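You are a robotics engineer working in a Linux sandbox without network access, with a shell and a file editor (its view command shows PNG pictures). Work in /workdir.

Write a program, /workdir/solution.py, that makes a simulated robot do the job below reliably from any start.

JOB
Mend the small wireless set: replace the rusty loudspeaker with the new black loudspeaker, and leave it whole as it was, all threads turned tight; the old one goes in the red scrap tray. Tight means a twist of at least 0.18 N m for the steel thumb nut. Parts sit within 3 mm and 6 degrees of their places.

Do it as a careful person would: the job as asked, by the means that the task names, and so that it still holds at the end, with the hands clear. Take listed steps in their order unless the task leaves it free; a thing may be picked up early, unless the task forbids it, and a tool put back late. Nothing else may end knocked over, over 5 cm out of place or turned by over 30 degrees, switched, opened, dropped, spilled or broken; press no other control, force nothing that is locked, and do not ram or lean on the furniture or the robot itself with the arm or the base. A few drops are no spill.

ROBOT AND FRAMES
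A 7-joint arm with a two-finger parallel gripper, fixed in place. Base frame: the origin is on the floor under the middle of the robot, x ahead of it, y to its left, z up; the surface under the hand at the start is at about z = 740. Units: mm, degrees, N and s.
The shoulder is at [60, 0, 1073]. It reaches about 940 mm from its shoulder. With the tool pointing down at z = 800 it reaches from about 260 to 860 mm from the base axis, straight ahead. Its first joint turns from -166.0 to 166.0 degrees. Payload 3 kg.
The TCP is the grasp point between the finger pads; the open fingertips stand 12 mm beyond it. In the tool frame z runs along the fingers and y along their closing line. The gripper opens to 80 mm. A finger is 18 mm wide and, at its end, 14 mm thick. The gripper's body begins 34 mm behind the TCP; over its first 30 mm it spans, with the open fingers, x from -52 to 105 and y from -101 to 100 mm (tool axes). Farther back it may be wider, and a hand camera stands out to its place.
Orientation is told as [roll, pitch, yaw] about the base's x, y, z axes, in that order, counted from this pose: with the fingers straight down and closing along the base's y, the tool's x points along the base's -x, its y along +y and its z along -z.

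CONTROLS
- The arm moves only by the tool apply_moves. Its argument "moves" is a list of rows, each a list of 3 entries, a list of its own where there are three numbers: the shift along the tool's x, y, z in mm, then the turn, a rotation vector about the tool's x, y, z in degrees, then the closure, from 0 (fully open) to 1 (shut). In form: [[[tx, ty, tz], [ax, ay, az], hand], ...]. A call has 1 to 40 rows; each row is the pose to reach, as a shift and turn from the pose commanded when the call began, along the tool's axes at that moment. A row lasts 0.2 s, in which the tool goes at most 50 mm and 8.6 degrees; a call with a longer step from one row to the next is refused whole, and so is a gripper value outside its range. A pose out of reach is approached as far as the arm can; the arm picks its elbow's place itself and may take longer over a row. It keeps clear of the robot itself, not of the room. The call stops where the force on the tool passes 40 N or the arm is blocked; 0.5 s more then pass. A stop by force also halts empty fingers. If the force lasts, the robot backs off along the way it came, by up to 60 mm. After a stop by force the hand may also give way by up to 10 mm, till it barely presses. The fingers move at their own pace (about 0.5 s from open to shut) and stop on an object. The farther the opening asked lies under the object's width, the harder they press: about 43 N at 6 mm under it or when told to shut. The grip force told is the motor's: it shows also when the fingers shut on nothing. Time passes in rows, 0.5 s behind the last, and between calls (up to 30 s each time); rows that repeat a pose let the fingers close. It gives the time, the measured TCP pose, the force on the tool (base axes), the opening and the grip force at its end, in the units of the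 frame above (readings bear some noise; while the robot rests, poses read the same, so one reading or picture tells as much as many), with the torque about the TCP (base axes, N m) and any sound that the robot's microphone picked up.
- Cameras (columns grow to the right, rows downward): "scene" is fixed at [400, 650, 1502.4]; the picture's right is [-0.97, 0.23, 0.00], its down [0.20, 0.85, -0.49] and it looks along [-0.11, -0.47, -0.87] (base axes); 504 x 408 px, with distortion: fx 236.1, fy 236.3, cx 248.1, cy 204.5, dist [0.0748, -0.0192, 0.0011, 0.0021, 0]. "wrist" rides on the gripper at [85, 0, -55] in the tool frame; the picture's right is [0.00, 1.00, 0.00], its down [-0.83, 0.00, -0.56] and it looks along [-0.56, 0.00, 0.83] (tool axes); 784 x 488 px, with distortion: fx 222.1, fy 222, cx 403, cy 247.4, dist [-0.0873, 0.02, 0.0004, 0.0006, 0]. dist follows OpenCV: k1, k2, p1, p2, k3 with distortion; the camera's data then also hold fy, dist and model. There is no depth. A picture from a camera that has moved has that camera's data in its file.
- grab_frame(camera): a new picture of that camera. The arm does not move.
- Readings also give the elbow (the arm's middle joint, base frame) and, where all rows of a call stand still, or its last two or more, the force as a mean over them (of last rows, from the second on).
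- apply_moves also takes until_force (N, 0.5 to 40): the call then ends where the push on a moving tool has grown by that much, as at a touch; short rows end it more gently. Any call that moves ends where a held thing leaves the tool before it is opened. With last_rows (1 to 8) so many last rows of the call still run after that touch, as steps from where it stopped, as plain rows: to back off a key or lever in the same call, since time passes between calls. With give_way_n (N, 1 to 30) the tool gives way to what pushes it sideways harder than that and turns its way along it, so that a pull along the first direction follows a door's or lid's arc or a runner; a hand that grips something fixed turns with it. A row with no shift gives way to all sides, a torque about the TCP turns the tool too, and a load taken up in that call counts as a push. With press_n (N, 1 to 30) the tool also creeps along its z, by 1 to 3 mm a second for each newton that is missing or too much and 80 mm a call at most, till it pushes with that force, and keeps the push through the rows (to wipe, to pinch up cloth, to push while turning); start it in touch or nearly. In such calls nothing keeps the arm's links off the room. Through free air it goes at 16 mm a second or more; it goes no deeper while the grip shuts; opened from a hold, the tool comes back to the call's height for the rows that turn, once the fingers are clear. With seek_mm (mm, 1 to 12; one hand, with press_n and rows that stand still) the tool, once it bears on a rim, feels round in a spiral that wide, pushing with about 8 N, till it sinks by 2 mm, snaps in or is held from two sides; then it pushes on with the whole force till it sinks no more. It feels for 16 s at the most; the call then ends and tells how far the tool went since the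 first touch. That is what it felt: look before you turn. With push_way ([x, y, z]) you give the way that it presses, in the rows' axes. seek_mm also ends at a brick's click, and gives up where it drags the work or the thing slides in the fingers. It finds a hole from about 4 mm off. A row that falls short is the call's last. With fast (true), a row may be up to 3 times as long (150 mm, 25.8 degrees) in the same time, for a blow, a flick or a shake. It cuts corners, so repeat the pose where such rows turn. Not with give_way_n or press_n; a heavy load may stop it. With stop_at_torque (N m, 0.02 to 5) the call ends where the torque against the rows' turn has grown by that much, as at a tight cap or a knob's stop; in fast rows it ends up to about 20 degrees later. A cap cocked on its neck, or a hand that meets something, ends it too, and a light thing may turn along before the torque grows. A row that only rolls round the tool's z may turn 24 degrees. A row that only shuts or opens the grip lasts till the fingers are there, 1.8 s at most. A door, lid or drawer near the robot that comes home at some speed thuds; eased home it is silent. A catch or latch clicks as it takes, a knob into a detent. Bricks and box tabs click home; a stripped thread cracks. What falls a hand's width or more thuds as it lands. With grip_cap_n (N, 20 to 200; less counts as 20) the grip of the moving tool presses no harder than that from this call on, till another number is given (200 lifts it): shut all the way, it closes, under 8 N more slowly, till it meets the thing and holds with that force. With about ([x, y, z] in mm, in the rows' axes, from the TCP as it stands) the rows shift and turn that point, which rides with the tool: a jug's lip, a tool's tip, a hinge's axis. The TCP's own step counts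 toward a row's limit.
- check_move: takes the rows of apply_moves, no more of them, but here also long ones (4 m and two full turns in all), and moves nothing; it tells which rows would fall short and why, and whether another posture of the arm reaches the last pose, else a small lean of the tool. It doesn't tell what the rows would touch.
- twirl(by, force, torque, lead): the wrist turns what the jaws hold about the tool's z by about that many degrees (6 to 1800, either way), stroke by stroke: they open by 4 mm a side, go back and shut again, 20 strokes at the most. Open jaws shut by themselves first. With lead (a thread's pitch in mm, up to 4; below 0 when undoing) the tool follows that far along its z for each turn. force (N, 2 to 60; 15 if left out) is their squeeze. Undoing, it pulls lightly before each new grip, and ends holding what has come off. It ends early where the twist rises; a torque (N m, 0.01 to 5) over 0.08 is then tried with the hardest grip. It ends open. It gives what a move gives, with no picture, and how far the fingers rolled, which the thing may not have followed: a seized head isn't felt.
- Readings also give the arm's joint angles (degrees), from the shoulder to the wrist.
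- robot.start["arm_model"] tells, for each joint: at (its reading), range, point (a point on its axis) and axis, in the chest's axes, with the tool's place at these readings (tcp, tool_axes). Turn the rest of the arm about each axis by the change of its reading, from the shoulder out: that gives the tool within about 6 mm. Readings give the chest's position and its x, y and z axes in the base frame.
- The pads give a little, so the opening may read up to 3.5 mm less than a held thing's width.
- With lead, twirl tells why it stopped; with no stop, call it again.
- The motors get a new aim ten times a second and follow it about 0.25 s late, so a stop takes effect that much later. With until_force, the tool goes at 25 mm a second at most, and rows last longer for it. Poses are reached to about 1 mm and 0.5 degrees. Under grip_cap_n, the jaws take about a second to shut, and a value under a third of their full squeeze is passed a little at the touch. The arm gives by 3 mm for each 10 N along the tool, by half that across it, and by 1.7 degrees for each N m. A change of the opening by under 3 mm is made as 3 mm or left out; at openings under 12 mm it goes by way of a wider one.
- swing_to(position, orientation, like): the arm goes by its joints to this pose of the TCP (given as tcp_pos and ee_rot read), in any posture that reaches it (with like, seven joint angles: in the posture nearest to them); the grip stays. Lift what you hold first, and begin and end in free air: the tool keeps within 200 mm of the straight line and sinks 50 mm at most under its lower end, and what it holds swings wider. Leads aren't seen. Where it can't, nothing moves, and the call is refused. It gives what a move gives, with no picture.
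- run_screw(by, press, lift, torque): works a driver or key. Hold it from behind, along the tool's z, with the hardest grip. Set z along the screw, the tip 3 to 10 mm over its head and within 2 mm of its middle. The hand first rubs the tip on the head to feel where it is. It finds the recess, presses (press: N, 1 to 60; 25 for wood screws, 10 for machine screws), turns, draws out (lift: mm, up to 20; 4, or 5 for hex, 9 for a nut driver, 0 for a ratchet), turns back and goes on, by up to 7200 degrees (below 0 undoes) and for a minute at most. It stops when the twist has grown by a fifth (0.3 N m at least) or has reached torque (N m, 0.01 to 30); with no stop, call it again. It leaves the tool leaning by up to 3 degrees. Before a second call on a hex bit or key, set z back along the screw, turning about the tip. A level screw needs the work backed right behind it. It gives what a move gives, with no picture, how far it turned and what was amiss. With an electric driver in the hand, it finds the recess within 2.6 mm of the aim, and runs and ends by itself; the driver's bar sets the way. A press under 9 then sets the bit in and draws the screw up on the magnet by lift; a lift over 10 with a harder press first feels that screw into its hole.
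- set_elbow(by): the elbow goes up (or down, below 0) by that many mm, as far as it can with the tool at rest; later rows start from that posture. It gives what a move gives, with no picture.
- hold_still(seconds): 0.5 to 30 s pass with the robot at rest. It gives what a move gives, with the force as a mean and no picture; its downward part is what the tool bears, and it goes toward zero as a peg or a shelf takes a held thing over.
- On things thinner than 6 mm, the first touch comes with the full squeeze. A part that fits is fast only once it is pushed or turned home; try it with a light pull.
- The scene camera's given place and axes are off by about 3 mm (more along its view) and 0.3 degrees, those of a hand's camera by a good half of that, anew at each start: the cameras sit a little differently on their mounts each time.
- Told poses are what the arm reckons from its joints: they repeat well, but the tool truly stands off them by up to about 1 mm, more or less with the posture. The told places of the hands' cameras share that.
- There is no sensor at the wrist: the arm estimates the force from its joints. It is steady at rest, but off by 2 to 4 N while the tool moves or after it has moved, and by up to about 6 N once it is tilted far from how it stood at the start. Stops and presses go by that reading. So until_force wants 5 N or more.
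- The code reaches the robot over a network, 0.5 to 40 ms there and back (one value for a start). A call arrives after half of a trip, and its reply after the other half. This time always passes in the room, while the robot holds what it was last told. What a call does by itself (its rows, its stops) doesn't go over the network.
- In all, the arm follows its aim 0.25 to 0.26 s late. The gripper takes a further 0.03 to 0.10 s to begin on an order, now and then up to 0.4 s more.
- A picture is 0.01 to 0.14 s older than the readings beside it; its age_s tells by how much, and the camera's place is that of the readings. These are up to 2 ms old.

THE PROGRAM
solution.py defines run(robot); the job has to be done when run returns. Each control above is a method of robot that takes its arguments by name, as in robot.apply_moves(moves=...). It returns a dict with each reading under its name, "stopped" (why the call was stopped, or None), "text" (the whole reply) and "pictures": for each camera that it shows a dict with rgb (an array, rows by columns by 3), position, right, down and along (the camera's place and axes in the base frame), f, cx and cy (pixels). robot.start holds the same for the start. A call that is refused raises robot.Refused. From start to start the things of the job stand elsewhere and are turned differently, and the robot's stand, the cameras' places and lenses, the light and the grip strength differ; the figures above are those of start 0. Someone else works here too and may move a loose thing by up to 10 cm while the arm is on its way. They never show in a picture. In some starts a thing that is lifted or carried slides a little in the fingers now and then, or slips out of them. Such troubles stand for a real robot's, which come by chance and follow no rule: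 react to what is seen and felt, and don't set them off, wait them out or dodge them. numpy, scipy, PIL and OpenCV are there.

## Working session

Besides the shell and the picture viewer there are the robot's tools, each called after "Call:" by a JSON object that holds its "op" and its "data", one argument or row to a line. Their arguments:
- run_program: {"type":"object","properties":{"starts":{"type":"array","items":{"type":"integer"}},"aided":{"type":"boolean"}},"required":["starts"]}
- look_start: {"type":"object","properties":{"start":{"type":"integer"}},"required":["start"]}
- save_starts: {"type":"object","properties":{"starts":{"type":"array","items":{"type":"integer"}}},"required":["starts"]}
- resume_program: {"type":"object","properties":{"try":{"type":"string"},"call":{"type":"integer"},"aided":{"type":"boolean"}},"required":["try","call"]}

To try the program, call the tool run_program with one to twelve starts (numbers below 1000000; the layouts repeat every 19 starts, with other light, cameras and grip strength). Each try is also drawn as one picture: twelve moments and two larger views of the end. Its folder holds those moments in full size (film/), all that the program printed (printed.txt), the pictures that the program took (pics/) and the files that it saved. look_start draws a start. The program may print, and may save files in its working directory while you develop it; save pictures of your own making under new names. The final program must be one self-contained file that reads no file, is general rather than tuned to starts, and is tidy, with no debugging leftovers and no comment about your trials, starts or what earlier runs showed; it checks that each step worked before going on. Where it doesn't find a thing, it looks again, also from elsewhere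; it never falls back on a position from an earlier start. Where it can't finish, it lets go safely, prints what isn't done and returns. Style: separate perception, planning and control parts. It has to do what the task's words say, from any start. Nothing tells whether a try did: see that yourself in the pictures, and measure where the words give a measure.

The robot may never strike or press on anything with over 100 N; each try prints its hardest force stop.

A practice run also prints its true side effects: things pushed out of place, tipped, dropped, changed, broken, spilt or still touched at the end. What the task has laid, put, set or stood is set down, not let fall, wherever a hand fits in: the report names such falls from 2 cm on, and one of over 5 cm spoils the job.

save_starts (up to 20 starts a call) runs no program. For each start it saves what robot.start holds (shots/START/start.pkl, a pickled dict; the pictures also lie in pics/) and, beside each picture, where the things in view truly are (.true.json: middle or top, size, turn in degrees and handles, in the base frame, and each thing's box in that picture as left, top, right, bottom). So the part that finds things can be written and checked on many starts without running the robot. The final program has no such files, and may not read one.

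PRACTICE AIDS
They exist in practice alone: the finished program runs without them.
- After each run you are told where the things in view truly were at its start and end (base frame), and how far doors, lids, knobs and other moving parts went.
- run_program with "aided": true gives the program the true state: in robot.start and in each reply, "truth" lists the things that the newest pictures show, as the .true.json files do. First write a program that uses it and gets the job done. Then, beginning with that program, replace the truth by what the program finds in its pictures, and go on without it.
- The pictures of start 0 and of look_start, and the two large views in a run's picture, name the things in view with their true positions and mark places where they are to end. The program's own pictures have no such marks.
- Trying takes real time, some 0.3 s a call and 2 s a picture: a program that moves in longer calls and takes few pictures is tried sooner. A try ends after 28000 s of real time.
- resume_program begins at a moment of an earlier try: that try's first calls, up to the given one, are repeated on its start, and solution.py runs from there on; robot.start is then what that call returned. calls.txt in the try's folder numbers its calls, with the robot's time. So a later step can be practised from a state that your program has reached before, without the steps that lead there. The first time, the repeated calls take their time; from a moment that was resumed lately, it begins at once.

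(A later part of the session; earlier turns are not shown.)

Call:
{"op": "run_program", "data": {
  "starts": [1,2,4,5,6,8,9,10,11,12,13,16],
  "aided": true
}}

```text
start 1: the program ran to its end; ended at 970 s after 642 calls; force stops 0; side effects: none; picture: runs/028_start1/film.png
truly, at the start (base frame, mm): midget radio cabinet middle [604.0, 246.0, 798.0], turned -93.0 degrees; new black loudspeaker middle [407.0, 449.0, 764.0], turned -86.0 degrees; midget back cover middle [612.0, 245.0, 848.0], turned -93.0 degrees; steel thumb nut middle [616.0, 317.0, 848.0], turned -93.0 degrees; steel thumb nut middle [607.0, 173.0, 848.0], turned -93.0 degrees; red scrap tray top [576.0, 593.0, 744.0], turned 135.0 degrees
truly, at the end (base frame, mm): midget radio cabinet middle [603.0, 247.0, 798.0], turned -94.0 degrees; midget back cover middle [611.0, 248.0, 848.0], turned -94.0 degrees; steel thumb nut middle [615.0, 319.0, 848.0], turned -95.0 degrees; steel thumb nut middle [605.0, 175.0, 848.0], turned -64.0 degrees; rusty loudspeaker middle [573.0, 594.0, 768.0], turned 60.0 degrees; red scrap tray top [576.0, 593.0, 744.0], turned 135.0 degrees; radio leaflet middle [947.0, 434.0, 873.0], turned -57.0 degrees; red scrap tray middle [576.0, 593.0, 754.0], turned -45.0 degrees
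[152 t258 p16] !TROUBLE the part has left the fingers [789.5, 33.5, 900.4]
[235 t401 p38] !slid clamp 0.86/12 [-16.27   0.37  53.7 ] d [ 1.2 -0.8 -5.1 -1.1 -0.7  0.1] w 13.8 err[0.4 1.3 0.6] dyaw0.0 tilt1.
[258 t440 p45] !slid old loudspeaker 0.69/12 [-2.56  0.5  53.07] d [-0.1 -0.7 -4.8 -0.1  0.5 -3. ] w 50.8 err[0.5 0.2 0.6] dyaw1.0
[270 t457 p49] !reach again new loudspeaker [408. 450. 740.]
[460 t686 p85] !probes thumb nut 6
The set is mended.
[642 t970 p101] !END cpu 76

start 2: the program ran to its end; ended at 944 s after 630 calls; force stops 0; side effects: none; picture: runs/028_start2/film.png
truly, at the start (base frame, mm): midget radio cabinet middle [648.0, 245.0, 798.0], turned -81.0 degrees; new black loudspeaker middle [414.0, 383.0, 764.0], turned -72.0 degrees; midget back cover middle [655.0, 246.0, 848.0], turned -81.0 degrees; steel thumb nut middle [645.0, 318.0, 848.0], turned -81.0 degrees; steel thumb nut middle [666.0, 175.0, 848.0], turned -81.0 degrees; red scrap tray top [540.0, 557.0, 744.0], turned 135.0 degrees
truly, at the end (base frame, mm): midget radio cabinet middle [644.0, 247.0, 798.0], turned -81.0 degrees; midget back cover middle [652.0, 249.0, 848.0], turned -81.0 degrees; steel thumb nut middle [641.0, 319.0, 848.0], turned -144.0 degrees; steel thumb nut middle [662.0, 177.0, 848.0], turned -109.0 degrees; rusty loudspeaker middle [542.0, 558.0, 768.0], turned -41.0 degrees; red scrap tray top [540.0, 557.0, 744.0], turned 135.0 degrees; radio leaflet middle [931.0, 403.0, 873.0], turned -50.0 degrees; red scrap tray middle [540.0, 557.0, 754.0], turned -45.0 degrees
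[266 t445 p48] !reach again new loudspeaker [413. 384. 740.]
[300 t490 p57] !reach again clamp [506. 229. 740.]
[459 t686 p87] !probes thumb nut 6
The set is mended.
[630 t944 p103] !END cpu 62

start 4: the program ran to its end; ended at 423 s after 258 calls; force stops 0; side effects: none; picture: runs/028_start4/film.png
truly, at the start (base frame, mm): midget radio cabinet middle [679.0, 211.0, 798.0], turned -30.0 degrees; new black loudspeaker middle [447.0, 363.0, 764.0], turned 21.0 degrees; midget back cover middle [683.0, 217.0, 848.0], turned -30.0 degrees; steel thumb nut middle [620.0, 253.0, 848.0], turned -30.0 degrees; steel thumb nut middle [745.0, 181.0, 848.0], turned -30.0 degrees; red scrap tray top [540.0, 557.0, 744.0], turned 135.0 degrees; red scrap tray middle [540.0, 557.0, 754.0], turned -45.0 degrees; folded blue t-shirt middle [308.0, 744.0, 769.0], turned -44.0 degrees
truly, at the end (base frame, mm): midget radio cabinet middle [679.0, 209.0, 798.0], turned -30.0 degrees; new black loudspeaker middle [447.0, 363.0, 764.0], turned 21.0 degrees; white speaker clamp middle [429.0, 219.0, 764.0], turned -46.0 degrees; white speaker clamp middle [790.0, 19.0, 764.0], turned 173.0 degrees; plywood shelf middle [250.0, 411.0, 757.0], turned 146.0 degrees; blue battery pack middle [275.0, 447.0, 755.0], turned 146.0 degrees; red wireless module middle [226.0, 375.0, 755.0], turned 146.0 degrees; midget back cover middle [679.0, -91.0, 751.0], turned -49.0 degrees; steel thumb nut middle [540.0, 39.0, 747.0], turned -5.0 degrees; steel thumb nut middle [391.0, 491.0, 747.0], turned -1.0 degrees; rusty loudspeaker middle [682.0, 216.0, 774.0], turned -30.0 degrees; red scrap tray top [540.0, 557.0, 744.0], turned 135.0 degrees; silver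 valve screen middle [950.0, -80.0, 771.0], turned -45.0 degrees; silver valve screen middle [1003.0, -26.0, 771.0], turned -45.0 degrees; grey valve middle [1034.0, -115.0, 783.0], turned -35.0 degrees; glass valve middle [1079.0, -69.0, 792.0], turned -60.0 degrees
[153 t272 p17] !slid thumb nut 0.74/12 [ 0.05 -0.34 21.66] d [ 0.7  0.4 -7.2  0.2 -1.1  0. ] w 24.1 err[ 1.1 -0.2  0.6] dyaw0.0 ti
[196 t333 p29] !slid shelf 0.71/12 [-0.56 -0.02 27.66] d [-0.1 -0.  -5.1  0.1  0.2 -0.1] w 9.7 err[ 0.6 -0.8 -0.1] dyaw-0.3 tilt0.
[239 t398 p40] !TROUBLE the arm was stopped on its way [765.0, 122.1, 937.0]
[241 t400 p40] !TROUBLE the arm was stopped on its way [764.2, 119.3, 937.3]
[243 t402 p40] !TROUBLE the arm was stopped on its way [763.6, 116.1, 937.3]
[245 t404 p40] !TROUBLE the arm was stopped on its way [763.6, 110.5, 936.7]
[247 t406 p40] !TROUBLE the arm was stopped on its way [763.5, 105.2, 937.3]
Stopped: the arm was stopped on its way.  Not done: take out the shelf and the clamps; lay the old loudspeaker in the scrap tray; fit the new loudspeaker; put back the clamps, the shelf and the back cover; turn the thumb nuts tight; check the result.
[258 t423 p42] !END cpu 29

start 5: the program ran to its end; ended at 965 s after 645 calls; force stops 0; side effects: none; picture: runs/028_start5/film.png
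truly, at the start (base frame, mm): midget radio cabinet middle [761.0, 230.0, 798.0], turned -69.0 degrees; new black loudspeaker middle [520.0, 330.0, 764.0], turned 130.0 degrees; midget back cover middle [768.0, 233.0, 848.0], turned -69.0 degrees; steel thumb nut middle [742.0, 300.0, 848.0], turned -69.0 degrees; steel thumb nut middle [794.0, 166.0, 848.0], turned -69.0 degrees; red scrap tray top [605.0, 527.0, 744.0], turned -119.0 degrees
truly, at the end (base frame, mm): midget radio cabinet middle [758.0, 225.0, 798.0], turned -67.0 degrees; midget back cover middle [765.0, 229.0, 848.0], turned -67.0 degrees; steel thumb nut middle [737.0, 294.0, 848.0], turned 49.0 degrees; steel thumb nut middle [793.0, 162.0, 848.0], turned -37.0 degrees; rusty loudspeaker middle [607.0, 529.0, 768.0], turned -47.0 degrees; red scrap tray top [605.0, 527.0, 744.0], turned -119.0 degrees; radio leaflet middle [1007.0, 482.0, 873.0], turned -37.0 degrees; red scrap tray middle [605.0, 527.0, 754.0], turned 61.0 degrees; silver valve screen middle [1056.0, -45.0, 771.0], turned -45.0 degrees; silver valve screen middle [1109.0, 9.0, 771.0], turned -45.0 degrees
[215 t365 p33] !slid clamp 0.86/12 [-11.16  -0.25  55.89] d [-2.9 -4.5 -4.1 -3.6  2.4 -0.6] w 13.6 err[0.2 0.7 1.2] dyaw0.0 tilt9.
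[216 t369 p33] !TROUBLE the arm was stopped on its way [470.5, 212.0, 806.1]
[269 t461 p48] !reach again new loudspeaker [520. 330. 740.]
[335 t543 p60] !probes clamp 4
[427 t659 p81] !reach again thumb nut [560.  94. 740.]
[559 t834 p96] !probes thumb nut 4
The set is mended.
[645 t965 p103] !END cpu 52

start 6: the program ran to its end; ended at 883 s after 588 calls; force stops 0; side effects: none; picture: runs/028_start6/film.png
truly, at the start (base frame, mm): midget radio cabinet middle [767.0, 210.0, 798.0], turned -68.0 degrees; new black loudspeaker middle [491.0, 286.0, 764.0], turned -113.0 degrees; midget back cover middle [773.0, 213.0, 848.0], turned -68.0 degrees; steel thumb nut middle [746.0, 280.0, 848.0], turned -68.0 degrees; steel thumb nut middle [800.0, 146.0, 848.0], turned -68.0 degrees; red scrap tray top [540.0, 557.0, 744.0], turned 135.0 degrees; red scrap tray middle [540.0, 557.0, 754.0], turned -45.0 degrees
truly, at the end (base frame, mm): midget radio cabinet middle [761.0, 208.0, 798.0], turned -66.0 degrees; midget back cover middle [769.0, 211.0, 848.0], turned -67.0 degrees; steel thumb nut middle [739.0, 277.0, 848.0], turned -31.0 degrees; steel thumb nut middle [796.0, 145.0, 848.0], turned -13.0 degrees; rusty loudspeaker middle [541.0, 559.0, 768.0], turned -28.0 degrees; red scrap tray top [540.0, 557.0, 744.0], turned 135.0 degrees; radio leaflet middle [932.0, 458.0, 873.0], turned -45.0 degrees; silver valve screen middle [1003.0, -26.0, 771.0], turned -45.0 degrees; silver valve screen middle [950.0, -80.0, 771.0], turned -45.0 degrees; glass valve middle [1079.0, -69.0, 792.0], turned -60.0 degrees
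[215 t358 p33] !slid clamp 0.75/12 [-10.52   0.44  51.09] d [-2.7 -3.   0.5 -1.9  1.5 -0.3] w 13.8 err[-1.1  0.2  1.6] dyaw0.0 til
[266 t445 p48] !reach again new loudspeaker [491. 286. 740.]
The set is mended.
[588 t883 p99] !END cpu 53

start 8: the program ran to its end; ended at 917 s after 617 calls; force stops 0; side effects: none; picture: runs/028_start8/film.png
truly, at the start (base frame, mm): midget radio cabinet middle [547.0, 220.0, 798.0], turned -49.0 degrees; new black loudspeaker middle [338.0, 501.0, 764.0], turned 114.0 degrees; midget back cover middle [552.0, 225.0, 848.0], turned -49.0 degrees; steel thumb nut middle [505.0, 279.0, 848.0], turned -49.0 degrees; steel thumb nut middle [600.0, 171.0, 848.0], turned -49.0 degrees; red scrap tray top [470.0, 628.0, 744.0], turned 135.0 degrees
truly, at the end (base frame, mm): midget radio cabinet middle [543.0, 220.0, 798.0], turned -49.0 degrees; midget back cover middle [549.0, 225.0, 848.0], turned -49.0 degrees; steel thumb nut middle [501.0, 279.0, 848.0], turned 8.0 degrees; steel thumb nut middle [596.0, 170.0, 848.0], turned 131.0 degrees; rusty loudspeaker middle [469.0, 629.0, 768.0], turned -18.0 degrees; red scrap tray top [470.0, 628.0, 744.0], turned 135.0 degrees; radio leaflet middle [861.0, 515.0, 873.0], turned -42.0 degrees; silver valve screen middle [879.0, -9.0, 771.0], turned -45.0 degrees
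[196 t321 p28] !lower False [190. 500. 740.] tilt 0 dz 59.3
[198 t329 p29] !slid shelf 0.98/12 [-3.51  0.38 21.23] d [-4.1  0.   1.1 -0.  11.9  0.1] w 9.8 err[-0.8 -0.1  0.8] dyaw-0.3 tilt11
[273 t448 p50] !reach again new loudspeaker [338. 500. 740.]
[412 t631 p83] !reach again thumb nut [559. 499. 740.]
The set is mended.
[617 t916 p104] !END cpu 55

start 9: the program ran to its end; ended at 430 s after 268 calls; force stops 0; side effects: none; picture: runs/028_start9/film.png
truly, at the start (base frame, mm): midget radio cabinet middle [725.0, 257.0, 798.0], turned -47.0 degrees; new black loudspeaker middle [308.0, 403.0, 764.0], turned -165.0 degrees; midget back cover middle [730.0, 262.0, 848.0], turned -47.0 degrees; steel thumb nut middle [682.0, 315.0, 848.0], turned -47.0 degrees; steel thumb nut middle [779.0, 210.0, 848.0], turned -47.0 degrees; red scrap tray top [505.0, 593.0, 744.0], turned 135.0 degrees; red scrap tray middle [505.0, 593.0, 754.0], turned -45.0 degrees; folded blue t-shirt middle [273.0, 779.0, 769.0], turned -44.0 degrees
truly, at the end (base frame, mm): midget radio cabinet middle [725.0, 253.0, 798.0], turned -47.0 degrees; new black loudspeaker middle [308.0, 403.0, 764.0], turned -165.0 degrees; white speaker clamp middle [572.0, 440.0, 764.0], turned 14.0 degrees; white speaker clamp middle [771.0, 168.0, 774.0], turned -62.0 degrees; plywood shelf middle [461.0, 250.0, 757.0], turned 26.0 degrees; blue battery pack middle [480.0, 211.0, 755.0], turned 26.0 degrees; red wireless module middle [443.0, 289.0, 755.0], turned 26.0 degrees; midget back cover middle [640.0, -50.0, 751.0], turned -50.0 degrees; steel thumb nut middle [489.0, 390.0, 747.0], turned 0.0 degrees; steel thumb nut middle [547.0, 132.0, 747.0],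 turned 30.0 degrees; rusty loudspeaker middle [731.0, 257.0, 774.0], turned -46.0 degrees; red scrap tray top [505.0, 593.0, 744.0], turned 135.0 degrees; silver valve screen middle [968.0, 9.0, 771.0], turned -45.0 degrees; silver valve screen middle [914.0, -45.0, 771.0], turned -45.0 degrees; radio leaflet middle [890.0, 446.0, 873.0], turned -53.0 degrees; glass valve middle [1044.0, -34.0, 792.0], turned -60.0 degrees
[253 t409 p38] !TROUBLE the arm was stopped on its way [778.5, 202.3, 937.2]
[255 t411 p38] !TROUBLE the arm was stopped on its way [776.8, 197.8, 936.5]
[257 t413 p38] !TROUBLE the arm was stopped on its way [775.7, 194.2, 936.4]
[259 t415 p38] !TROUBLE the arm was stopped on its way [773.8, 190.1, 937.8]
[260 t416 p38] !TROUBLE the arm was stopped on its way [772.0, 185.0, 936.1]
[262 t418 p38] !TROUBLE the arm was stopped on its way [770.4, 181.2, 938.1]
[263 t419 p38] !TROUBLE the arm was stopped on its way [769.1, 177.0, 937.0]
Stopped: the arm was stopped on its way.  Not done: take out the shelf and the clamps; lay the old loudspeaker in the scrap tray; fit the new loudspeaker; put back the clamps, the shelf and the back cover; turn the thumb nuts tight; check the result.
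[268 t430 p38] !END cpu 28

start 10: the program ran to its end; ended at 963 s after 669 calls; force stops 0; side effects: none; picture: runs/028_start10/film.png
truly, at the start (base frame, mm): midget radio cabinet middle [624.0, 229.0, 798.0], turned -109.0 degrees; new black loudspeaker middle [338.0, 476.0, 764.0], turned -5.0 degrees; midget back cover middle [631.0, 227.0, 848.0], turned -109.0 degrees; steel thumb nut middle [654.0, 295.0, 848.0], turned -109.0 degrees; steel thumb nut middle [607.0, 159.0, 848.0], turned -109.0 degrees; red scrap tray top [470.0, 628.0, 744.0], turned 135.0 degrees; red scrap tray middle [470.0, 628.0, 754.0], turned -45.0 degrees
truly, at the end (base frame, mm): midget radio cabinet middle [624.0, 229.0, 798.0], turned -109.0 degrees; midget back cover middle [632.0, 227.0, 848.0], turned -109.0 degrees; steel thumb nut middle [655.0, 294.0, 848.0], turned -133.0 degrees; steel thumb nut middle [607.0, 158.0, 848.0], turned -74.0 degrees; rusty loudspeaker middle [470.0, 628.0, 768.0], turned -79.0 degrees; red scrap tray top [470.0, 628.0, 744.0], turned 135.0 degrees; radio leaflet middle [829.0, 454.0, 873.0], turned -42.0 degrees; silver valve screen middle [879.0, -9.0, 771.0], turned -45.0 degrees; silver valve screen middle [933.0, 45.0, 771.0], turned -45.0 degrees
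[172 t288 p22] !lower False [120. 540. 740.] tilt 0 dz 59.5
[174 t295 p23] !slid back cover 0.97/20 [-4.93  0.55 19.43] d [-0.4  3.6  0.1 11.2  1.2  1.1] w 20.8 err[0.8 0.3 0.9] dyaw0.3 tilt
[365 t561 p67] !probes clamp 4
[475 t683 p86] !probes thumb nut 5
[593 t838 p96] !probes thumb nut 5
The set is mended.
[669 t963 p103] !END cpu 52

start 11: the program ran to its end; ended at 1161 s after 723 calls; force stops 0; side effects: none; picture: runs/028_start11/film.png
truly, at the start (base frame, mm): midget radio cabinet middle [711.0, 159.0, 798.0], turned -3.0 degrees; new black loudspeaker middle [521.0, 340.0, 764.0], turned 77.0 degrees; midget back cover middle [712.0, 166.0, 848.0], turned -3.0 degrees; steel thumb nut middle [640.0, 170.0, 848.0], turned -3.0 degrees; steel thumb nut middle [784.0, 162.0, 848.0], turned -3.0 degrees; red scrap tray top [611.0, 557.0, 744.0], turned 135.0 degrees
truly, at the end (base frame, mm): midget radio cabinet middle [712.0, 151.0, 798.0], turned -1.0 degrees; midget back cover middle [712.0, 159.0, 848.0], turned -1.0 degrees; steel thumb nut middle [641.0, 160.0, 848.0], turned 40.0 degrees; steel thumb nut middle [785.0, 157.0, 848.0], turned -33.0 degrees; rusty loudspeaker middle [610.0, 556.0, 768.0], turned 135.0 degrees; red scrap tray top [611.0, 557.0, 744.0], turned 135.0 degrees; radio leaflet middle [980.0, 438.0, 873.0], turned -51.0 degrees; silver valve screen middle [1020.0, -80.0, 771.0], turned -45.0 degrees; silver valve screen middle [1074.0, -26.0, 771.0], turned -45.0 degrees
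[266 t437 p48] !reach again new loudspeaker [522. 339. 740.]
[412 t622 p82] !slid thumb nut 0.57/12 [-6.38 -0.65 22.02] d [-2.5  5.2 -7.7 -9.1 -4.8  0. ] w 24.8 err[-0.1  5.7 -8.3] dyaw0.0 ti
[414 t625 p83] !slid thumb nut 0.53/12 [-8.21 -0.46 29.73] d [ -1.7   2.8  -7.2 -16.7  -8.7   0. ] w 24.8 err[ -0.9  13.2 -14.5] d
[429 t640 p86] !TROUBLE the thumb nut does not sit right [641.9, 145.5, 944.9]
[442 t693 p89] !shut missed 29.6
[453 t722 p91] !shut missed 30.2
[464 t751 p93] !shut missed 30.2
The set is mended.
[723 t1161 p121] !END cpu 145

start 12: the program ran to its end; ended at 893 s after 584 calls; force stops 0; side effects: none; picture: runs/028_start12/film.png
truly, at the start (base frame, mm): midget radio cabinet middle [540.0, 187.0, 798.0], turned -45.0 degrees; new black loudspeaker middle [700.0, 360.0, 764.0], turned -17.0 degrees; midget back cover middle [545.0, 192.0, 848.0], turned -45.0 degrees; steel thumb nut middle [494.0, 243.0, 848.0], turned -45.0 degrees; steel thumb nut middle [596.0, 142.0, 848.0], turned -45.0 degrees; red scrap tray top [576.0, 593.0, 744.0], turned 135.0 degrees; red scrap tray middle [576.0, 593.0, 754.0], turned -45.0 degrees
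truly, at the end (base frame, mm): midget radio cabinet middle [538.0, 184.0, 798.0], turned -45.0 degrees; midget back cover middle [543.0, 189.0, 848.0], turned -44.0 degrees; steel thumb nut middle [492.0, 240.0, 848.0], turned 153.0 degrees; steel thumb nut middle [595.0, 139.0, 848.0], turned 16.0 degrees; rusty loudspeaker middle [572.0, 586.0, 768.0], turned 123.0 degrees; red scrap tray top [576.0, 593.0, 744.0], turned 135.0 degrees; red scrap tray middle [576.0, 593.0, 754.0], turned -45.0 degrees
[262 t440 p48] !reach again new loudspeaker [700. 359. 740.]
[355 t562 p70] !slid shelf 0.84/12 [-0.74 -0.54 28.51] d [ 0.2 -0.1 -5.7 -0.2 -0.3 -0.1] w 9.5 err[-0.1 -1.3  0.2] dyaw-0.2 tilt0.
The set is mended.
[584 t893 p100] !END cpu 54

start 13: the program ran to its end; ended at 916 s after 611 calls; force stops 0; side effects: none; picture: runs/028_start13/film.png
truly, at the start (base frame, mm): midget radio cabinet middle [656.0, 393.0, 798.0], turned 10.0 degrees; new black loudspeaker middle [422.0, 544.0, 764.0], turned 78.0 degrees; midget back cover middle [655.0, 400.0, 848.0], turned 10.0 degrees; steel thumb nut middle [584.0, 388.0, 848.0], turned 10.0 degrees; steel thumb nut middle [726.0, 412.0, 848.0], turned 10.0 degrees; red scrap tray top [505.0, 734.0, 744.0], turned 135.0 degrees
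truly, at the end (base frame, mm): midget radio cabinet middle [654.0, 390.0, 798.0], turned 10.0 degrees; midget back cover middle [652.0, 396.0, 848.0], turned 10.0 degrees; steel thumb nut middle [582.0, 385.0, 848.0], turned -75.0 degrees; steel thumb nut middle [724.0, 410.0, 848.0], turned -170.0 degrees; rusty loudspeaker middle [502.0, 729.0, 768.0], turned 2.0 degrees; red scrap tray top [505.0, 734.0, 744.0], turned 135.0 degrees; radio leaflet middle [888.0, 634.0, 873.0], turned -42.0 degrees; red scrap tray middle [505.0, 734.0, 754.0], turned -45.0 degrees; silver valve screen middle [914.0, 97.0, 771.0], turned -45.0 degrees; silver valve screen middle [968.0, 151.0, 771.0], turned -45.0 degrees
[262 t440 p48] !reach again new loudspeaker [423. 542. 740.]
[268 t447 p50] !reach again new loudspeaker [393. 593. 740.]
[535 t799 p95] !probes thumb nut 4
The set is mended.
[611 t916 p102] !END cpu 52

start 16: the program ran to its end; ended at 1197 s after 958 calls; force stops 0; side effects: none; picture: runs/028_start16/film.png
truly, at the start (base frame, mm): midget radio cabinet middle [609.0, 333.0, 798.0], turned -75.0 degrees; new black loudspeaker middle [361.0, 544.0, 764.0], turned -76.0 degrees; midget back cover middle [616.0, 335.0, 848.0], turned -75.0 degrees; steel thumb nut middle [597.0, 405.0, 848.0], turned -75.0 degrees; steel thumb nut middle [634.0, 265.0, 848.0], turned -75.0 degrees; red scrap tray top [540.0, 699.0, 744.0], turned 135.0 degrees
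truly, at the end (base frame, mm): midget radio cabinet middle [606.0, 333.0, 798.0], turned -75.0 degrees; white speaker clamp middle [594.0, 404.0, 778.0], turned 48.0 degrees; plywood shelf middle [613.0, 335.0, 819.0], turned -75.0 degrees; blue battery pack middle [572.0, 323.0, 816.0], turned -75.0 degrees; red wireless module middle [654.0, 345.0, 819.0], turned -75.0 degrees; midget back cover middle [42.0, 725.0, 751.0], turned -44.0 degrees; steel thumb nut middle [370.0, 412.0, 747.0], turned -17.0 degrees; steel thumb nut middle [391.0, 320.0, 747.0], turned -60.0 degrees; rusty loudspeaker middle [535.0, 693.0, 768.0], turned 113.0 degrees; red scrap tray top [540.0, 699.0, 744.0], turned 135.0 degrees; folded blue t-shirt middle [308.0, 885.0, 769.0], turned -44.0 degrees; folded blue t-shirt middle [311.0, 892.0, 749.0], turned -46.0 degrees
[268 t441 p48] !reach again new loudspeaker [361. 543. 740.]
[395 t574 p58] !TROUBLE the new loudspeaker does not go onto its seat [614.5, 333.6, 808.8]
[542 t733 p70] !TROUBLE the new loudspeaker does not go onto its seat [614.1, 333.4, 810.7]
[697 t897 p82] !TROUBLE the new loudspeaker does not go onto its seat [615.0, 333.0, 808.3]
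[847 t1057 p94] !probes new loudspeaker 17
[940 t1172 p115] !reach again back cover [ 49. 711. 740.]
[944 t1178 p116] !reach again back cover [ 42. 725. 740.]
Stopped: the hand cannot get at the back cover.  Not done: put back the clamps, the shelf and the back cover; turn the thumb nuts tight; check the result.
[958 t1197 p121] !END cpu 73
```

```bash
cd /workdir && cat lg.sh; ./lg.sh 028_start4 228 243 230; echo; ./lg.sh 028_start9 244 256 230; echo; ./lg.sh 028_start5 210 222 230
```

```text
#!/bin/bash
# lg.sh run_dir from to : calls between the numbers
awk -v a=$2 -v b=$3 '/^[0-9]/{n=$1} n>=a && n<=b' runs/$1/calls.log | sed "s/\[//g; s/\]//g; s/, /,/g; s/'//g; s/until_force: /uf/; s/grip_cap_n: /cap/; s/stop_at_torque: /sat/; s/ {}//; s/stopped in //; s/: the force on the tool changed.*/ TOUCH/; s/  */ /g" | cut -c1-${4:-190}
228 apply 3 t378.5 437.5,222.1,942.5 0.1,24.2,21.1 F-0.8,0.8,0.3 T0.03,-0.01,0.0 w27.9 J30,5,-1,130,4,69,6 
229 swing 0 t380.7 743.3,186.6,960.0 -13.5,24.0,95.3 F0.6,-0.5,0.1 T0.07,-0.01,0.02 w27.9 J21,32,-1,94,-34,52,-58 
230 grab_ 0 t380.7 743.3,186.6,960.0 -13.5,24.0,95.3 F0.6,-0.5,0.1 T0.07,-0.01,0.02 w27.9 J21,32,-1,94,-34,52,-58 
 # cab True 0.84/5 683.5 215.02 -29.66 err 1. -0. 0. dyaw0
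 # seat clamp True 0.88/1 -0. -0.28 0.51 0. 0. 0. err 0.9 -0.8 0.5 dyaw0.0 tilt0.0/0
231 apply 4 t382.3 742.6,187.1,882.0 -13.5,24.0,95.2 F0.8,-1.0,0.3 T0.25,0.08,0.03 w27.9 J21,38,-2,94,-36,46,-53 
232 grab_ 0 t382.3 742.6,187.1,882.0 -13.5,24.0,95.2 F0.8,-1.0,0.3 T0.25,0.08,0.03 w27.9 J21,38,-2,94,-36,46,-53 
 # cab True 0.82/5 682.9 215.19 -29.62 err0.4 0.1 0. dyaw0
 # seat clamp True 0.87/1 0.06 -0.42 1.48 0. 0. 0. err 0.3 -0.8 1.5 dyaw0.0 tilt0.0/0
233 apply 16 {uf9} t386.3 743.3,185.9,812.9 -13.6,23.9,95.2 F1.0,-0.8,1.4 T0.18,0.05,0.03 w27.9 J22,46,-3,92,-38,41,-49 
234 apply 6 {uf9} t388.0 742.9,186.2,802.0 -13.5,23.9,95.2 F0.9,0.2,1.5 T0.05,0.11,0.06 w27.9 J22,47,-3,92,-39,40,-49 
235 apply 1 {cap200} t388.9 742.3,185.7,803.0 -13.2,24.0,95.3 F-1.8,-0.6,3.1 T0.05,0.24,0.03 w16.2 J22,47,-3,92,-38,40,-49 
236 apply 3 t390.1 744.6,186.5,824.2 -0.3,24.2,94.7 F3.1,0.0,-0.6 T0.01,-0.15,0.1 w14.3 J19,50,1,79,-28,60,-58 
237 apply 21 {uf14} t394.9 744.4,186.9,919.8 0.0,24.1,94.8 F1.0,-0.1,-1.4 T0.13,0.07,0.0 w14.1 J19,42,2,79,-27,68,-62 
238 grab_ 0 t394.9 744.4,186.9,919.8 0.0,24.1,94.8 F1.0,-0.1,-1.4 T0.13,0.07,0.0 w14.1 J19,42,2,79,-27,68,-62 
 # held clamp 0.76/12 -14.62 0.38 49.69 d -0.5 0. 0.1 -0.1 0.3 0. w 14.1 err 0.2 -0.9 1. dyaw0.0 tilt0.3/1
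 # PARK 
239 apply 29 t398.1 765.0,122.1,937.0 0.0,24.0,30.4 F-0.4,0.4,1.5 T0.0,-0.13,0.03 w14.1 J13,69,-3,27,-5,108,-20 
 # !TROUBLE the arm was stopped on its way 765.0,122.1,937.0
 # REGROUP clamp
240 apply 1 {uf20} t398.8 764.5,121.9,936.7 0.0,24.1,30.4 F0.3,-0.2,1.3 T0.04,0.0,-0.03 w14.1 J13,67,-4,30,-4,106,-20 
 # PARK 
241 apply 20 t399.9 764.2,119.3,937.3 0.0,24.1,27.8 F0.3,0.4,0.4 T0.02,-0.03,0.04 w14.1 J13,68,-4,28,-3,107,-18 
 # !TROUBLE the arm was stopped on its way 764.2,119.3,937.3
 # REGROUP clamp
242 apply 1 {uf20} t400.7 763.9,119.3,936.9 0.0,24.1,27.8 F0.2,-0.1,0.8 T0.06,-0.09,0.0 w14.1 J13,67,-5,30,-3,106,-18 
 # PARK 
243 apply 20 t401.8 763.6,116.1,937.3 -0.1,24.0,25.0 F0.7,2.0,0.6 T-0.13,0.04,0.12 w14.1 J12,70,-4,24,-2,109,-15 
 # !TROUBLE the arm was stopped on its way 763.6,116.1,937.3
 # REGROUP clamp

244 grab_ 0 t393.0 776.7,216.1,960.7 -13.3,24.0,77.9 F1.5,2.8,0.4 T-0.26,0.13,-0.21 w27.9 J23,45,0,69,-29,71,-47 
 # cab True 0.82/5 727.65 262.41 -47.2 err-1.5 0.6 0. dy
 # seat clamp True 0.92/1 0. -0.24 0.29 0. 0. 0. err-1.6 -0.6 0.3 dyaw0.0 tilt0.0/0
245 apply 4 t394.6 776.6,217.0,881.8 -13.5,24.1,77.9 F1.4,1.8,1.0 T-0.19,0.14,-0.04 w27.9 J23,51,0,71,-30,64,-43 
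246 grab_ 0 t394.6 776.6,217.0,881.8 -13.5,24.1,77.9 F1.4,1.8,1.0 T-0.19,0.14,-0.04 w27.9 J23,51,0,71,-30,64,-43 
 # cab True 0.76/5 727.52 262.45 -47.23 err-1.6 0.7 0. dy
 # seat clamp True 0.89/1 0.02 -0.21 0.51 0. 0. 0. err-1.7 -0.6 0.5 dyaw0.0 tilt0.0/0
247 apply 16 {uf9} t398.6 776.5,216.6,811.8 -13.5,24.1,77.9 F2.2,2.0,-0.2 T-0.33,0.06,-0.05 w27.9 J23,57,-1,69,-31,60,-41 
248 apply 6 {uf9} t400.3 776.1,217.1,801.4 -13.5,24.1,77.9 F3.2,1.7,0.6 T-0.13,0.19,-0.16 w27.9 J23,58,-1,69,-31,59,-40 
249 apply 1 {cap200} t401.2 776.3,217.4,802.6 -13.4,24.1,77.5 F5.4,1.5,3.1 T-0.1,0.35,-0.35 w15.8 J23,59,-1,68,-31,60,-40 
250 apply 3 t402.6 778.1,216.1,823.4 0.1,23.8,77.6 F1.9,2.0,0.5 T0.01,-0.22,-0.04 w13.9 J20,68,3,45,-22,81,-50 
251 apply 22 {uf14} t407.5 777.5,216.2,919.9 0.1,23.9,77.7 F-0.1,1.1,-0.9 T-0.12,-0.17,-0.19 w13.9 J21,61,3,44,-22,89,-52 
252 grab_ 0 t407.5 777.5,216.2,919.9 0.1,23.9,77.7 F-0.1,1.1,-0.9 T-0.12,-0.17,-0.19 w13.9 J21,61,3,44,-22,89,-52 
 # held clamp 0.81/1 -12.64 0.69 50.38 d 0.5 -1.8 0.3 -0.2 0.2 -0. w 13.9 err-1.2 0.2 0.2 dyaw0.0 tilt0.3/1
 # PARK 
253 apply 25 t409.1 778.5,202.3,937.2 -0.1,23.7,68.2 F2.0,1.0,1.2 T-0.12,0.1,-0.07 w13.9 J22,68,-5,29,-13,99,-49 
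 # !TROUBLE the arm was stopped on its way 778.5,202.3,937.2
 # REGROUP clamp
254 apply 1 {uf20} t409.9 778.7,202.3,937.3 -0.1,23.7,68.2 F2.1,0.7,1.1 T-0.11,0.12,-0.08 w13.9 J22,68,-5,29,-13,99,-49 
 # PARK 
255 apply 23 t411.0 776.8,197.8,936.5 0.0,23.8,65.7 F-0.5,1.8,-0.5 T-0.18,-0.13,0.06 w13.9 J22,68,-5,28,-12,100,-47 
 # !TROUBLE the arm was stopped on its way 776.8,197.8,936.5
 # REGROUP clamp
256 apply 1 {uf20} t411.9 777.0,197.9,936.6 -0.1,23.8,65.7 F-0.6,1.9,-0.8 T-0.19,-0.13,0.06 w13.9 J22,68,-5,28,-12,100,-47 
 # PARK 

210 apply 16 {uf9} t356.1 749.3,297.5,811.6 13.5,23.9,-14.3 F1.4,-0.8,-0.7 T-0.1,-0.02,-0.02 w27.5 J16,69,3,47,21,78,28 
211 apply 6 {uf9} t357.8 749.3,297.4,801.2 13.5,23.9,-14.3 F0.6,0.2,-0.1 T-0.13,-0.15,-0.06 w27.5 J16,70,4,46,21,78,28 
212 apply 1 {cap200} t358.7 749.2,296.8,801.9 12.8,24.0,-14.5 F-0.3,-1.4,0.2 T-0.46,0.04,0.03 w15.9 J16,70,3,45,21,79,28 
213 apply 3 t359.6 749.1,297.3,809.5 7.9,23.9,-14.6 F-0.1,-1.1,-0.9 T-0.48,-0.16,0.02 w14.3 J18,78,2,30,18,88,32 
214 apply 25 {uf14} t365.2 745.3,283.6,920.5 8.6,24.0,-14.3 F0.5,0.8,-1.4 T-0.28,-0.15,-0.12 w13.6 J14,61,8,44,13,90,33 
215 grab_ 0 t365.2 745.3,283.6,920.5 8.6,24.0,-14.3 F0.5,0.8,-1.4 T-0.28,-0.15,-0.12 w13.6 J14,61,8,44,13,90,33 
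 # !slid clamp 0.86/12 -11.16 -0.25 55.89 d -2.9 -4.5 -4.1 -3.6 2.4 -0.6 w 13.6 err0.2 0.7 1.2 dyaw0.0 tilt9.1/9
 # PARK 
216 apply 15 t369.1 470.5,212.0,806.1 8.3,20.6,-20.3 F0.8,-1.1,-0.7 T-0.12,-0.09,-0.01 w13.6 J12,20,11,136,28,36,20 
 # !TROUBLE the arm was stopped on its way 470.5,212.0,806.1
 # REGROUP clamp
217 apply 30 {uf20} t375.6 470.8,212.1,944.7 8.4,20.6,-20.3 F1.6,0.5,-1.9 T-0.15,0.01,0.02 w13.6 J11,2,10,136,24,55,27 
 # PARK 
218 apply 5 t377.2 478.6,197.5,841.8 0.1,19.5,-20.0 F0.7,0.0,-1.1 T-0.12,0.03,-0.16 w13.6 J12,16,9,134,14,46,30 
219 grab_ 0 t377.2 478.6,197.5,841.8 0.1,19.5,-20.0 F0.7,0.0,-1.1 T-0.12,0.03,-0.16 w13.6 J12,16,9,134,14,46,30 
 # held clamp 0.82/1 -11.6 -0.23 56.09 d 0.2 0.3 -0.3 0.2 -0.1 0. w 13.6 err-0.2 0.1 0.2 dyaw0.0 tilt0.3/0
220 apply 10 {uf8} t379.8 478.7,197.4,803.8 0.1,19.6,-20.0 F1.0,1.5,-0.2 T-0.31,0.11,-0.08 w13.6 J13,22,9,133,15,41,29 
221 apply 10 {uf5} t382.1 478.9,197.2,797.0 0.1,19.6,-20.0 F1.6,0.6,0.2 T-0.28,0.13,-0.11 w13.6 J13,23,9,133,15,40,29 row 9 TOUCH
 # lower True 470. 200. 740. tilt 0 dz 0.3
222 apply 1 t383.2 478.8,197.2,796.9 0.1,19.6,-20.0 F1.8,0.7,-0.7 T-0.24,0.16,-0.17 w27.6 J13,23,9,133,15,40,29 
```

```bash
cd /workdir && sed -n '/FIT new/,/TROUBLE/p' runs/028_start16/steps.log | head -70 | cut -c1-190
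```

```text
[264 t435 p47] FIT new loudspeaker
[264 t435 p47] TAKE new loudspeaker
[268 t441 p48]  loose new loudspeaker True 0.92/5 [360.8  543.37 740.  ] err[-0.2 -0.6  0. ] dyaw76.0 tilt0.0/0
[268 t441 p48] !reach again new loudspeaker [361. 543. 740.]
[272 t446 p49]  loose new loudspeaker True 0.94/5 [361.06 543.46 740.  ] err[ 0.1 -0.5  0. ] dyaw0.0 tilt0.0/0
[274 t448 p50]  loose new loudspeaker True 0.79/5 [361.04 543.53 740.  ] err[ 0.  -0.5  0. ] dyaw0.5 tilt0.0/0
[279 t454 p51]  held new loudspeaker 0.66/12 [-0.58 -0.11 47.63] d [ 0.2  0.7  1.2 -0.   0.1 -1. ] w 51.1 err[ 0.  -0.5  1.2] dyaw-0.0 tilt0.1/0
[279 t454 p51] INSERT 
[281 t459 p52]  held new loudspeaker 0.69/12 [-0.46 -0.06 47.45] d [ 0.1  0.1  0.2 -0.1  0.  -0.5] w 51.1 err[-0.5 -1.   0.8] dyaw-0.5 tilt0.3/0
[281 t459 p52]   cab True 0.92/5 [613.25 334.25] -75.04 err[-0.5 -0.6  0. ] dy
[284 t466 p53]  held new loudspeaker 0.72/12 [ 0.13 -0.08 47.14] d [ 0.3  0.5  0.3  0.2 -0.1  1. ] w 51.1 err[-0.4 -0.8  1. ] dyaw-0.1 tilt0.5/0
[284 t466 p53]   cab+ 0.32/1 [613.25 334.25] -75.04 err[-0.5 -0.6  0. ] dy
[286 t468 p53]  settle [ 0.11 -0.21 -0.01]
[294 t475 p53]  settle [-0.19 -0.31 -0.51]
[298 t480 p53]  settle [0.01 0.17 0.89]
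[301 t483 p54]  held new loudspeaker 0.72/12 [-0.1  -0.14 47.06] d [-0.2 -0.2  0.1 -0.2  0.1 -0.5] w 51.1 err[-0.5  0.   1.6] dyaw-0.5 tilt0.2/0
[301 t483 p54]   cab+ 0.30/1 [613.25 334.25] -75.04 err[ 0.5 -0.6  0. ] dy
[307 t488 p54]  settle [-0.28 -0.45 -0.13]
[315 t496 p54]  settle [0.02 0.37 0.37]
[321 t502 p54]  settle [ 0.02  0.18 -0.53]
[324 t505 p55]  held new loudspeaker 0.72/12 [-1.34  0.08 47.05] d [-0.4 -1.2 -0.  -1.5  0.6  1. ] w 51.1 err[-0.4 -0.3  1.5] dyaw-0.1 tilt1.3/2
[324 t505 p55]   cab+ 0.26/1 [613.25 334.25] -75.04 err[ 0.5 -0.6  0. ] dy
[326 t507 p55]  settle [ 0.14  0.15 -0.43]
[334 t515 p55]  settle [ 0.17 -0.7   0.57]
[340 t521 p55]  settle [ 0.15  0.25 -0.13]
[343 t523 p56]  held new loudspeaker 0.72/12 [-1.27  0.11 46.99] d [ 0.1  0.   0.1  0.1 -0.1  1. ] w 51.1 err[ 0.3 -0.6  1.3] dyaw1.0 tilt0.6/0
[343 t523 p56]   cab+ 0.40/1 [613.25 334.25] -75.04 err[-0.5 -0.6  0. ] dy
[347 t527 p56]  settle [-0.2   0.03  0.33]
[351 t532 p56]  settle [-0.11 -0.16  0.33]
[359 t539 p56]  settle [-0.33 -0.01 -0.57]
[362 t542 p57]  held new loudspeaker 0.73/12 [-2.95  0.31 47.02] d [-0.7 -1.5 -0.1 -1.8  0.9  1. ] w 51.1 err[ 0.2 -0.2  0.8] dyaw1.1 tilt1.8/2
[362 t542 p57]   cab+ 0.33/1 [613.25 334.25] -75.04 err[ 0.5 -0.6  0. ] dy
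[364 t544 p57]  settle [-0.09  0.14  0.42]
[372 t551 p57]  settle [ 0.83 -0.21  0.82]
[376 t556 p57]  settle [ 0.04  0.01 -0.18]
[379 t559 p58]  held new loudspeaker 0.73/12 [-4.28  0.68 46.89] d [-0.4 -1.3 -0.  -1.7  0.5 -1. ] w 51.1 err[-0.1 -1.   0.8] dyaw0.1 tilt1.4/2
[379 t559 p58]   cab+ 0.41/1 [613.25 334.25] -75.04 err[ 0.5 -0.6  0. ] dy
[385 t564 p58]  settle [-0.56 -0.39  0.25]
[393 t571 p58]  settle [ 0.45 -0.04 -0.45]
[395 t574 p58] !TROUBLE the new loudspeaker does not go onto its seat [614.5, 333.6, 808.8]
[403 t592 p60] FIT new loudspeaker
[403 t592 p60] TAKE new loudspeaker
[405 t593 p61]  loose new loudspeaker True 0.90/5 [249.68 469.75 740.  ] err[-0.3 -0.3  0. ] dyaw0.1 tilt0.0/0
[407 t595 p62]  loose new loudspeaker True 0.80/5 [249.81 469.6  740.  ] err[-0.2 -0.4  0. ] dyaw0.6 tilt0.0/0
[412 t601 p63]  held new loudspeaker 0.70/12 [-1.14 -0.15 48.24] d [ 0.2  0.7  1.  -0.2  0.2 -1. ] w 51.1 err[ 0.3 -0.   0.8] dyaw0.1 tilt0.0/0
[412 t601 p63] INSERT 
[414 t606 p64]  held new loudspeaker 0.69/12 [-0.92 -0.09 48.07] d [ 0.2  0.2  0.2  0.  -0.1 -0.5] w 51.1 err[-0.4 -0.2  1.2] dyaw-1.0 tilt0.4/0
[414 t606 p64]   cab True 0.91/5 [613.53 334.64] -75.05 err[-0.2 -0.2  0. ] dy
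[417 t613 p65]  held new loudspeaker 0.71/12 [-0.42 -0.13 47.84] d [ 0.2  0.4  0.2  0.2 -0.1  1. ] w 51.1 err[-0.1 -0.8  1.1] dyaw0.0 tilt0.6/0
[417 t613 p65]   cab+ 0.43/1 [613.53 334.64] -75.05 err[-0.2 -0.2  0. ] dy
[423 t618 p65]  settle [ 0.1  -0.03  0.28]
[427 t623 p65]  settle [ 0.1  -0.03  0.28]
[435 t631 p65]  settle [0.2  0.36 0.08]
[438 t634 p66]  held new loudspeaker 0.72/12 [-0.67 -0.19 47.74] d [-0.2 -0.2  0.1 -0.3  0.2 -0.5] w 51.1 err[ 0.  -0.9  1.6] dyaw-0.7 tilt0.5/1
[438 t634 p66]   cab+ 0.34/1 [613.53 334.64] -75.05 err[-0.2 -0.2  0. ] dy
[444 t639 p66]  settle [-0.27  0.02 -0.13]
[452 t646 p66]  settle [ 0.13  0.13 -0.23]
[460 t654 p66]  settle [ 0.43  0.44 -0.13]
[463 t657 p67]  held new loudspeaker 0.73/12 [-1.59 -0.06 47.7 ] d [-0.4 -0.9  0.  -1.1  0.5  1. ] w 51.1 err[-0.4 -0.3  0.9] dyaw0.1 tilt1.0/1
[463 t657 p67]   cab+ 0.22/1 [613.53 334.64] -75.05 err[-0.2 -0.2  0. ] dy
[469 t662 p67]  settle [-0.3   0.19  0.09]
[477 t670 p67]  settle [ 0.03 -0.06 -0.01]
[481 t674 p67]  settle [0.21 0.09 0.59]
[484 t677 p68]  held new loudspeaker 0.73/12 [-1.61 -0.07 47.66] d [-0. -0.  0. -0. -0. -1.] w 51.1 err[ 0.3 -0.6  0.6] dyaw-0.6 tilt0.6/0
[484 t677 p68]   cab+ 0.42/1 [613.53 334.64] -75.05 err[-0.2 -0.2  0. ] dy
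[488 t681 p68]  settle [ 0.2   0.01 -0.57]
[496 t688 p68]  settle [0.28 0.23 0.63]
[504 t695 p68]  settle [0.17 0.18 0.83]
[507 t698 p69]  held new loudspeaker 0.72/12 [-2.92  0.01 47.64] d [-0.6 -1.2 -0.1 -1.5  0.7  1. ] w 51.1 err[ 0.2 -0.7  0.5] dyaw0.0 tilt1.6/2
[507 t698 p69]   cab+ 0.30/1 [613.53 334.64] -75.05 err[-0.2 -0.2  0. ] dy
```

```bash
cd /workdir && ./lg.sh 028_start16 283 324 200 | grep -v '#' | cut -c1-170 | head -45; ls runs/028_start16/pics | sed -n 100,112p
```

```text
283 apply 23 {uf9} t465.8 611.3,334.7,812.7 -0.3,2.3,166.2 F0.4,-0.2,-3.4 T0.3,0.15,0.14 w51.1 J37,37,-6,107,4,35,-137 
284 grab_ 0 t465.8 611.3,334.7,812.7 -0.3,2.3,166.2 F0.4,-0.2,-3.4 T0.3,0.15,0.14 w51.1 J37,37,-6,107,4,35,-137 
285 apply 2 t467.1 611.0,334.3,811.3 -0.4,1.8,165.2 F0.4,0.6,-3.7 T0.24,0.21,0.16 w51.1 J37,37,-6,106,4,35,-136 
286 apply 1 t467.9 611.6,334.3,804.1 -0.3,2.3,165.2 F2.8,-0.6,-3.5 T0.26,0.33,0.01 w51.1 J37,38,-6,106,4,34,-136 
287 apply 8 {uf6} t469.9 611.7,334.9,798.7 -0.3,2.2,165.1 F2.1,0.1,-3.1 T0.26,0.1,0.03 w51.1 J37,39,-6,106,4,34,-136 row 7 TOUCH
288 apply 2 t470.8 611.4,334.4,808.2 -0.2,2.2,165.2 F0.6,0.6,-4.1 T0.1,0.11,-0.17 w51.1 J37,38,-6,106,4,34,-136 
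289 apply 2 t471.7 612.3,334.2,811.8 0.2,2.1,165.2 F0.8,0.6,-3.7 T0.12,0.13,-0.18 w51.1 J37,37,-6,106,3,36,-136 
290 apply 1 t472.4 612.4,334.7,804.7 -0.4,1.7,165.2 F1.2,-0.4,-4.1 T0.16,0.14,-0.13 w51.1 J36,38,-5,106,4,35,-136 
291 apply 1 t473.2 613.8,334.7,812.1 -0.2,2.2,165.2 F1.2,-0.3,-3.1 T0.23,0.21,-0.29 w51.1 J37,37,-6,106,3,35,-136 
292 apply 1 t473.9 613.6,334.5,804.5 -0.3,2.2,165.2 F0.6,0.9,-3.5 T0.03,0.1,-0.05 w51.1 J36,38,-5,106,3,34,-136 
293 apply 1 t474.7 612.7,334.4,811.3 0.2,2.0,165.2 F1.3,0.5,-4.3 T0.08,0.26,-0.16 w51.1 J37,38,-6,106,3,36,-135 
294 apply 1 t475.4 612.7,334.2,803.6 0.2,2.0,165.2 F1.6,1.0,-4.5 T0.0,0.11,-0.17 w51.1 J37,38,-5,106,3,35,-135 
295 apply 8 {uf6} t477.5 613.0,334.4,798.7 -0.2,1.9,165.3 F1.7,0.5,-3.7 T0.03,0.23,-0.21 w51.1 J36,39,-5,106,3,34,-136 row 8 TOUCH
296 apply 2 t478.4 612.5,334.2,808.1 0.3,1.7,165.3 F2.0,0.6,-5.3 T0.1,0.29,-0.45 w51.1 J36,38,-5,106,3,36,-135 
297 apply 2 t479.3 611.8,335.8,811.4 0.3,1.8,165.3 F0.7,-0.9,-5.1 T0.24,0.11,-0.31 w51.1 J36,38,-5,106,3,36,-135 
298 apply 1 t480.1 612.2,335.9,805.0 0.0,2.4,165.3 F1.3,-1.4,-4.0 T0.28,0.22,-0.18 w51.1 J36,38,-5,106,2,34,-135 
299 apply 9 {uf6} t482.4 612.3,335.4,798.9 -0.2,2.3,165.2 F2.4,-0.1,-3.8 T0.16,0.22,-0.11 w51.1 J36,39,-5,106,2,34,-135 row 9 TOUCH
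300 apply 2 t483.3 611.9,335.4,808.2 -0.2,2.2,165.2 F1.2,-0.5,-3.6 T0.13,0.24,-0.05 w51.1 J36,38,-5,106,2,35,-135 
301 grab_ 0 t483.3 611.9,335.4,808.2 -0.2,2.2,165.2 F1.2,-0.5,-3.6 T0.13,0.24,-0.05 w51.1 J36,38,-5,106,2,35,-135 
302 apply 2 t484.6 610.9,336.2,811.6 -0.2,2.2,165.7 F3.1,0.3,-4.9 T0.1,0.36,-0.08 w51.1 J36,37,-4,106,2,35,-135 
303 apply 1 t485.4 610.6,335.2,804.0 -0.2,2.3,165.7 F2.0,0.8,-4.7 T-0.04,0.22,-0.04 w51.1 J36,38,-4,106,2,34,-135 
304 apply 1 t486.1 610.8,336.3,812.2 -0.2,2.2,165.7 F0.9,-0.4,-4.1 T0.05,0.18,-0.15 w51.1 J36,37,-4,106,2,35,-135 
305 apply 1 t486.9 611.2,336.4,804.3 -0.2,2.3,165.7 F1.8,0.4,-4.5 T0.0,0.2,-0.17 w51.1 J36,38,-4,106,2,34,-135 
306 apply 1 t487.6 609.9,335.0,811.7 -0.2,2.2,166.3 F2.2,0.5,-4.2 T0.0,0.4,-0.29 w51.1 J36,37,-4,107,2,35,-135 
307 apply 1 t488.3 610.5,335.2,803.9 -0.2,2.3,166.2 F2.6,0.0,-3.0 T-0.03,0.32,-0.28 w51.1 J35,38,-4,106,2,34,-135 
308 apply 8 {uf6} t490.4 611.7,334.6,799.8 -0.4,2.1,166.2 F1.1,0.0,-3.4 T0.02,0.25,-0.21 w51.1 J35,38,-4,106,2,34,-136 row 8 TOUCH
309 apply 2 t491.3 611.2,335.0,809.5 0.1,1.9,166.2 F0.6,1.3,-5.9 T-0.05,0.12,-0.27 w51.1 J35,38,-4,106,1,35,-135 
310 apply 2 t492.3 609.8,335.5,812.6 0.3,2.4,165.7 F0.9,0.3,-4.2 T0.09,0.07,-0.2 w51.1 J36,37,-4,107,1,35,-134 
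311 apply 1 t493.0 609.7,333.8,803.9 -0.3,2.1,165.8 F1.8,0.9,-4.0 T0.03,0.12,-0.19 w51.1 J35,38,-4,107,2,34,-135 
312 apply 1 t493.7 610.5,335.0,812.0 -0.1,2.1,165.8 F1.5,0.6,-4.7 T0.09,0.08,-0.23 w51.1 J35,37,-4,106,1,35,-135 
313 apply 1 t494.5 610.6,335.0,803.9 -0.1,2.1,165.7 F-0.2,0.9,-4.7 T0.23,-0.05,-0.08 w51.1 J35,38,-4,106,1,34,-135 
314 apply 1 t495.2 609.6,334.4,811.7 0.1,2.6,165.8 F1.5,-0.7,-5.6 T0.32,0.26,-0.34 w51.1 J35,37,-4,107,1,35,-134 
315 apply 1 t495.9 610.1,334.8,804.4 0.0,2.6,165.8 F0.4,0.5,-3.3 T0.14,0.18,-0.11 w51.1 J35,38,-4,107,1,34,-134 
316 apply 9 {uf6} t497.9 610.6,334.5,800.5 0.1,2.5,165.8 F0.3,0.1,-2.9 T0.06,0.17,-0.06 w51.1 J35,38,-4,106,0,34,-134 row 7 TOUCH
317 apply 2 t498.8 609.2,334.2,810.5 0.1,2.6,165.8 F0.5,-0.6,-5.2 T0.31,0.1,-0.05 w51.1 J35,37,-4,107,0,34,-134 
318 apply 2 t499.8 609.8,332.6,811.6 -0.5,2.3,165.7 F0.4,0.5,-5.5 T0.13,0.23,-0.05 w51.1 J34,37,-3,107,1,34,-135 
319 apply 1 t500.5 610.6,333.5,804.6 -0.1,2.1,165.7 F1.0,0.6,-4.6 T0.13,0.04,-0.04 w51.1 J34,38,-3,106,1,34,-134 
320 apply 1 t501.2 610.4,333.4,812.3 -0.1,2.1,165.7 F1.6,0.6,-4.2 T0.12,0.21,-0.13 w51.1 J34,37,-3,107,0,35,-134 
321 apply 1 t502.0 610.8,333.4,803.5 -0.1,2.1,165.7 F1.5,-0.7,-3.0 T0.11,0.23,-0.07 w51.1 J34,38,-3,106,0,34,-134 
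322 apply 8 {uf6} t504.1 611.2,333.9,800.4 -0.1,2.3,165.7 F1.8,-0.4,-2.5 T0.09,0.25,-0.15 w51.1 J34,38,-3,106,0,34,-134 row 8 TOUCH
323 apply 2 t505.0 611.0,333.1,809.8 -0.1,2.3,165.7 F2.7,-0.2,-4.8 T0.16,0.45,-0.06 w51.1 J34,37,-3,107,0,35,-134 
324 grab_ 0 t505.0 611.0,333.1,809.8 -0.1,2.3,165.7 F2.7,-0.2,-4.8 T0.16,0.45,-0.06 w51.1 J34,37,-3,107,0,35,-134 
282_wrist.png
285_wrist.json
285_wrist.png
287_wrist.json
287_wrist.png
293_wrist.json
293_wrist.png
296_wrist.json
296_wrist.png
302_wrist.json
302_wrist.png
303_wrist.json
303_wrist.png
```

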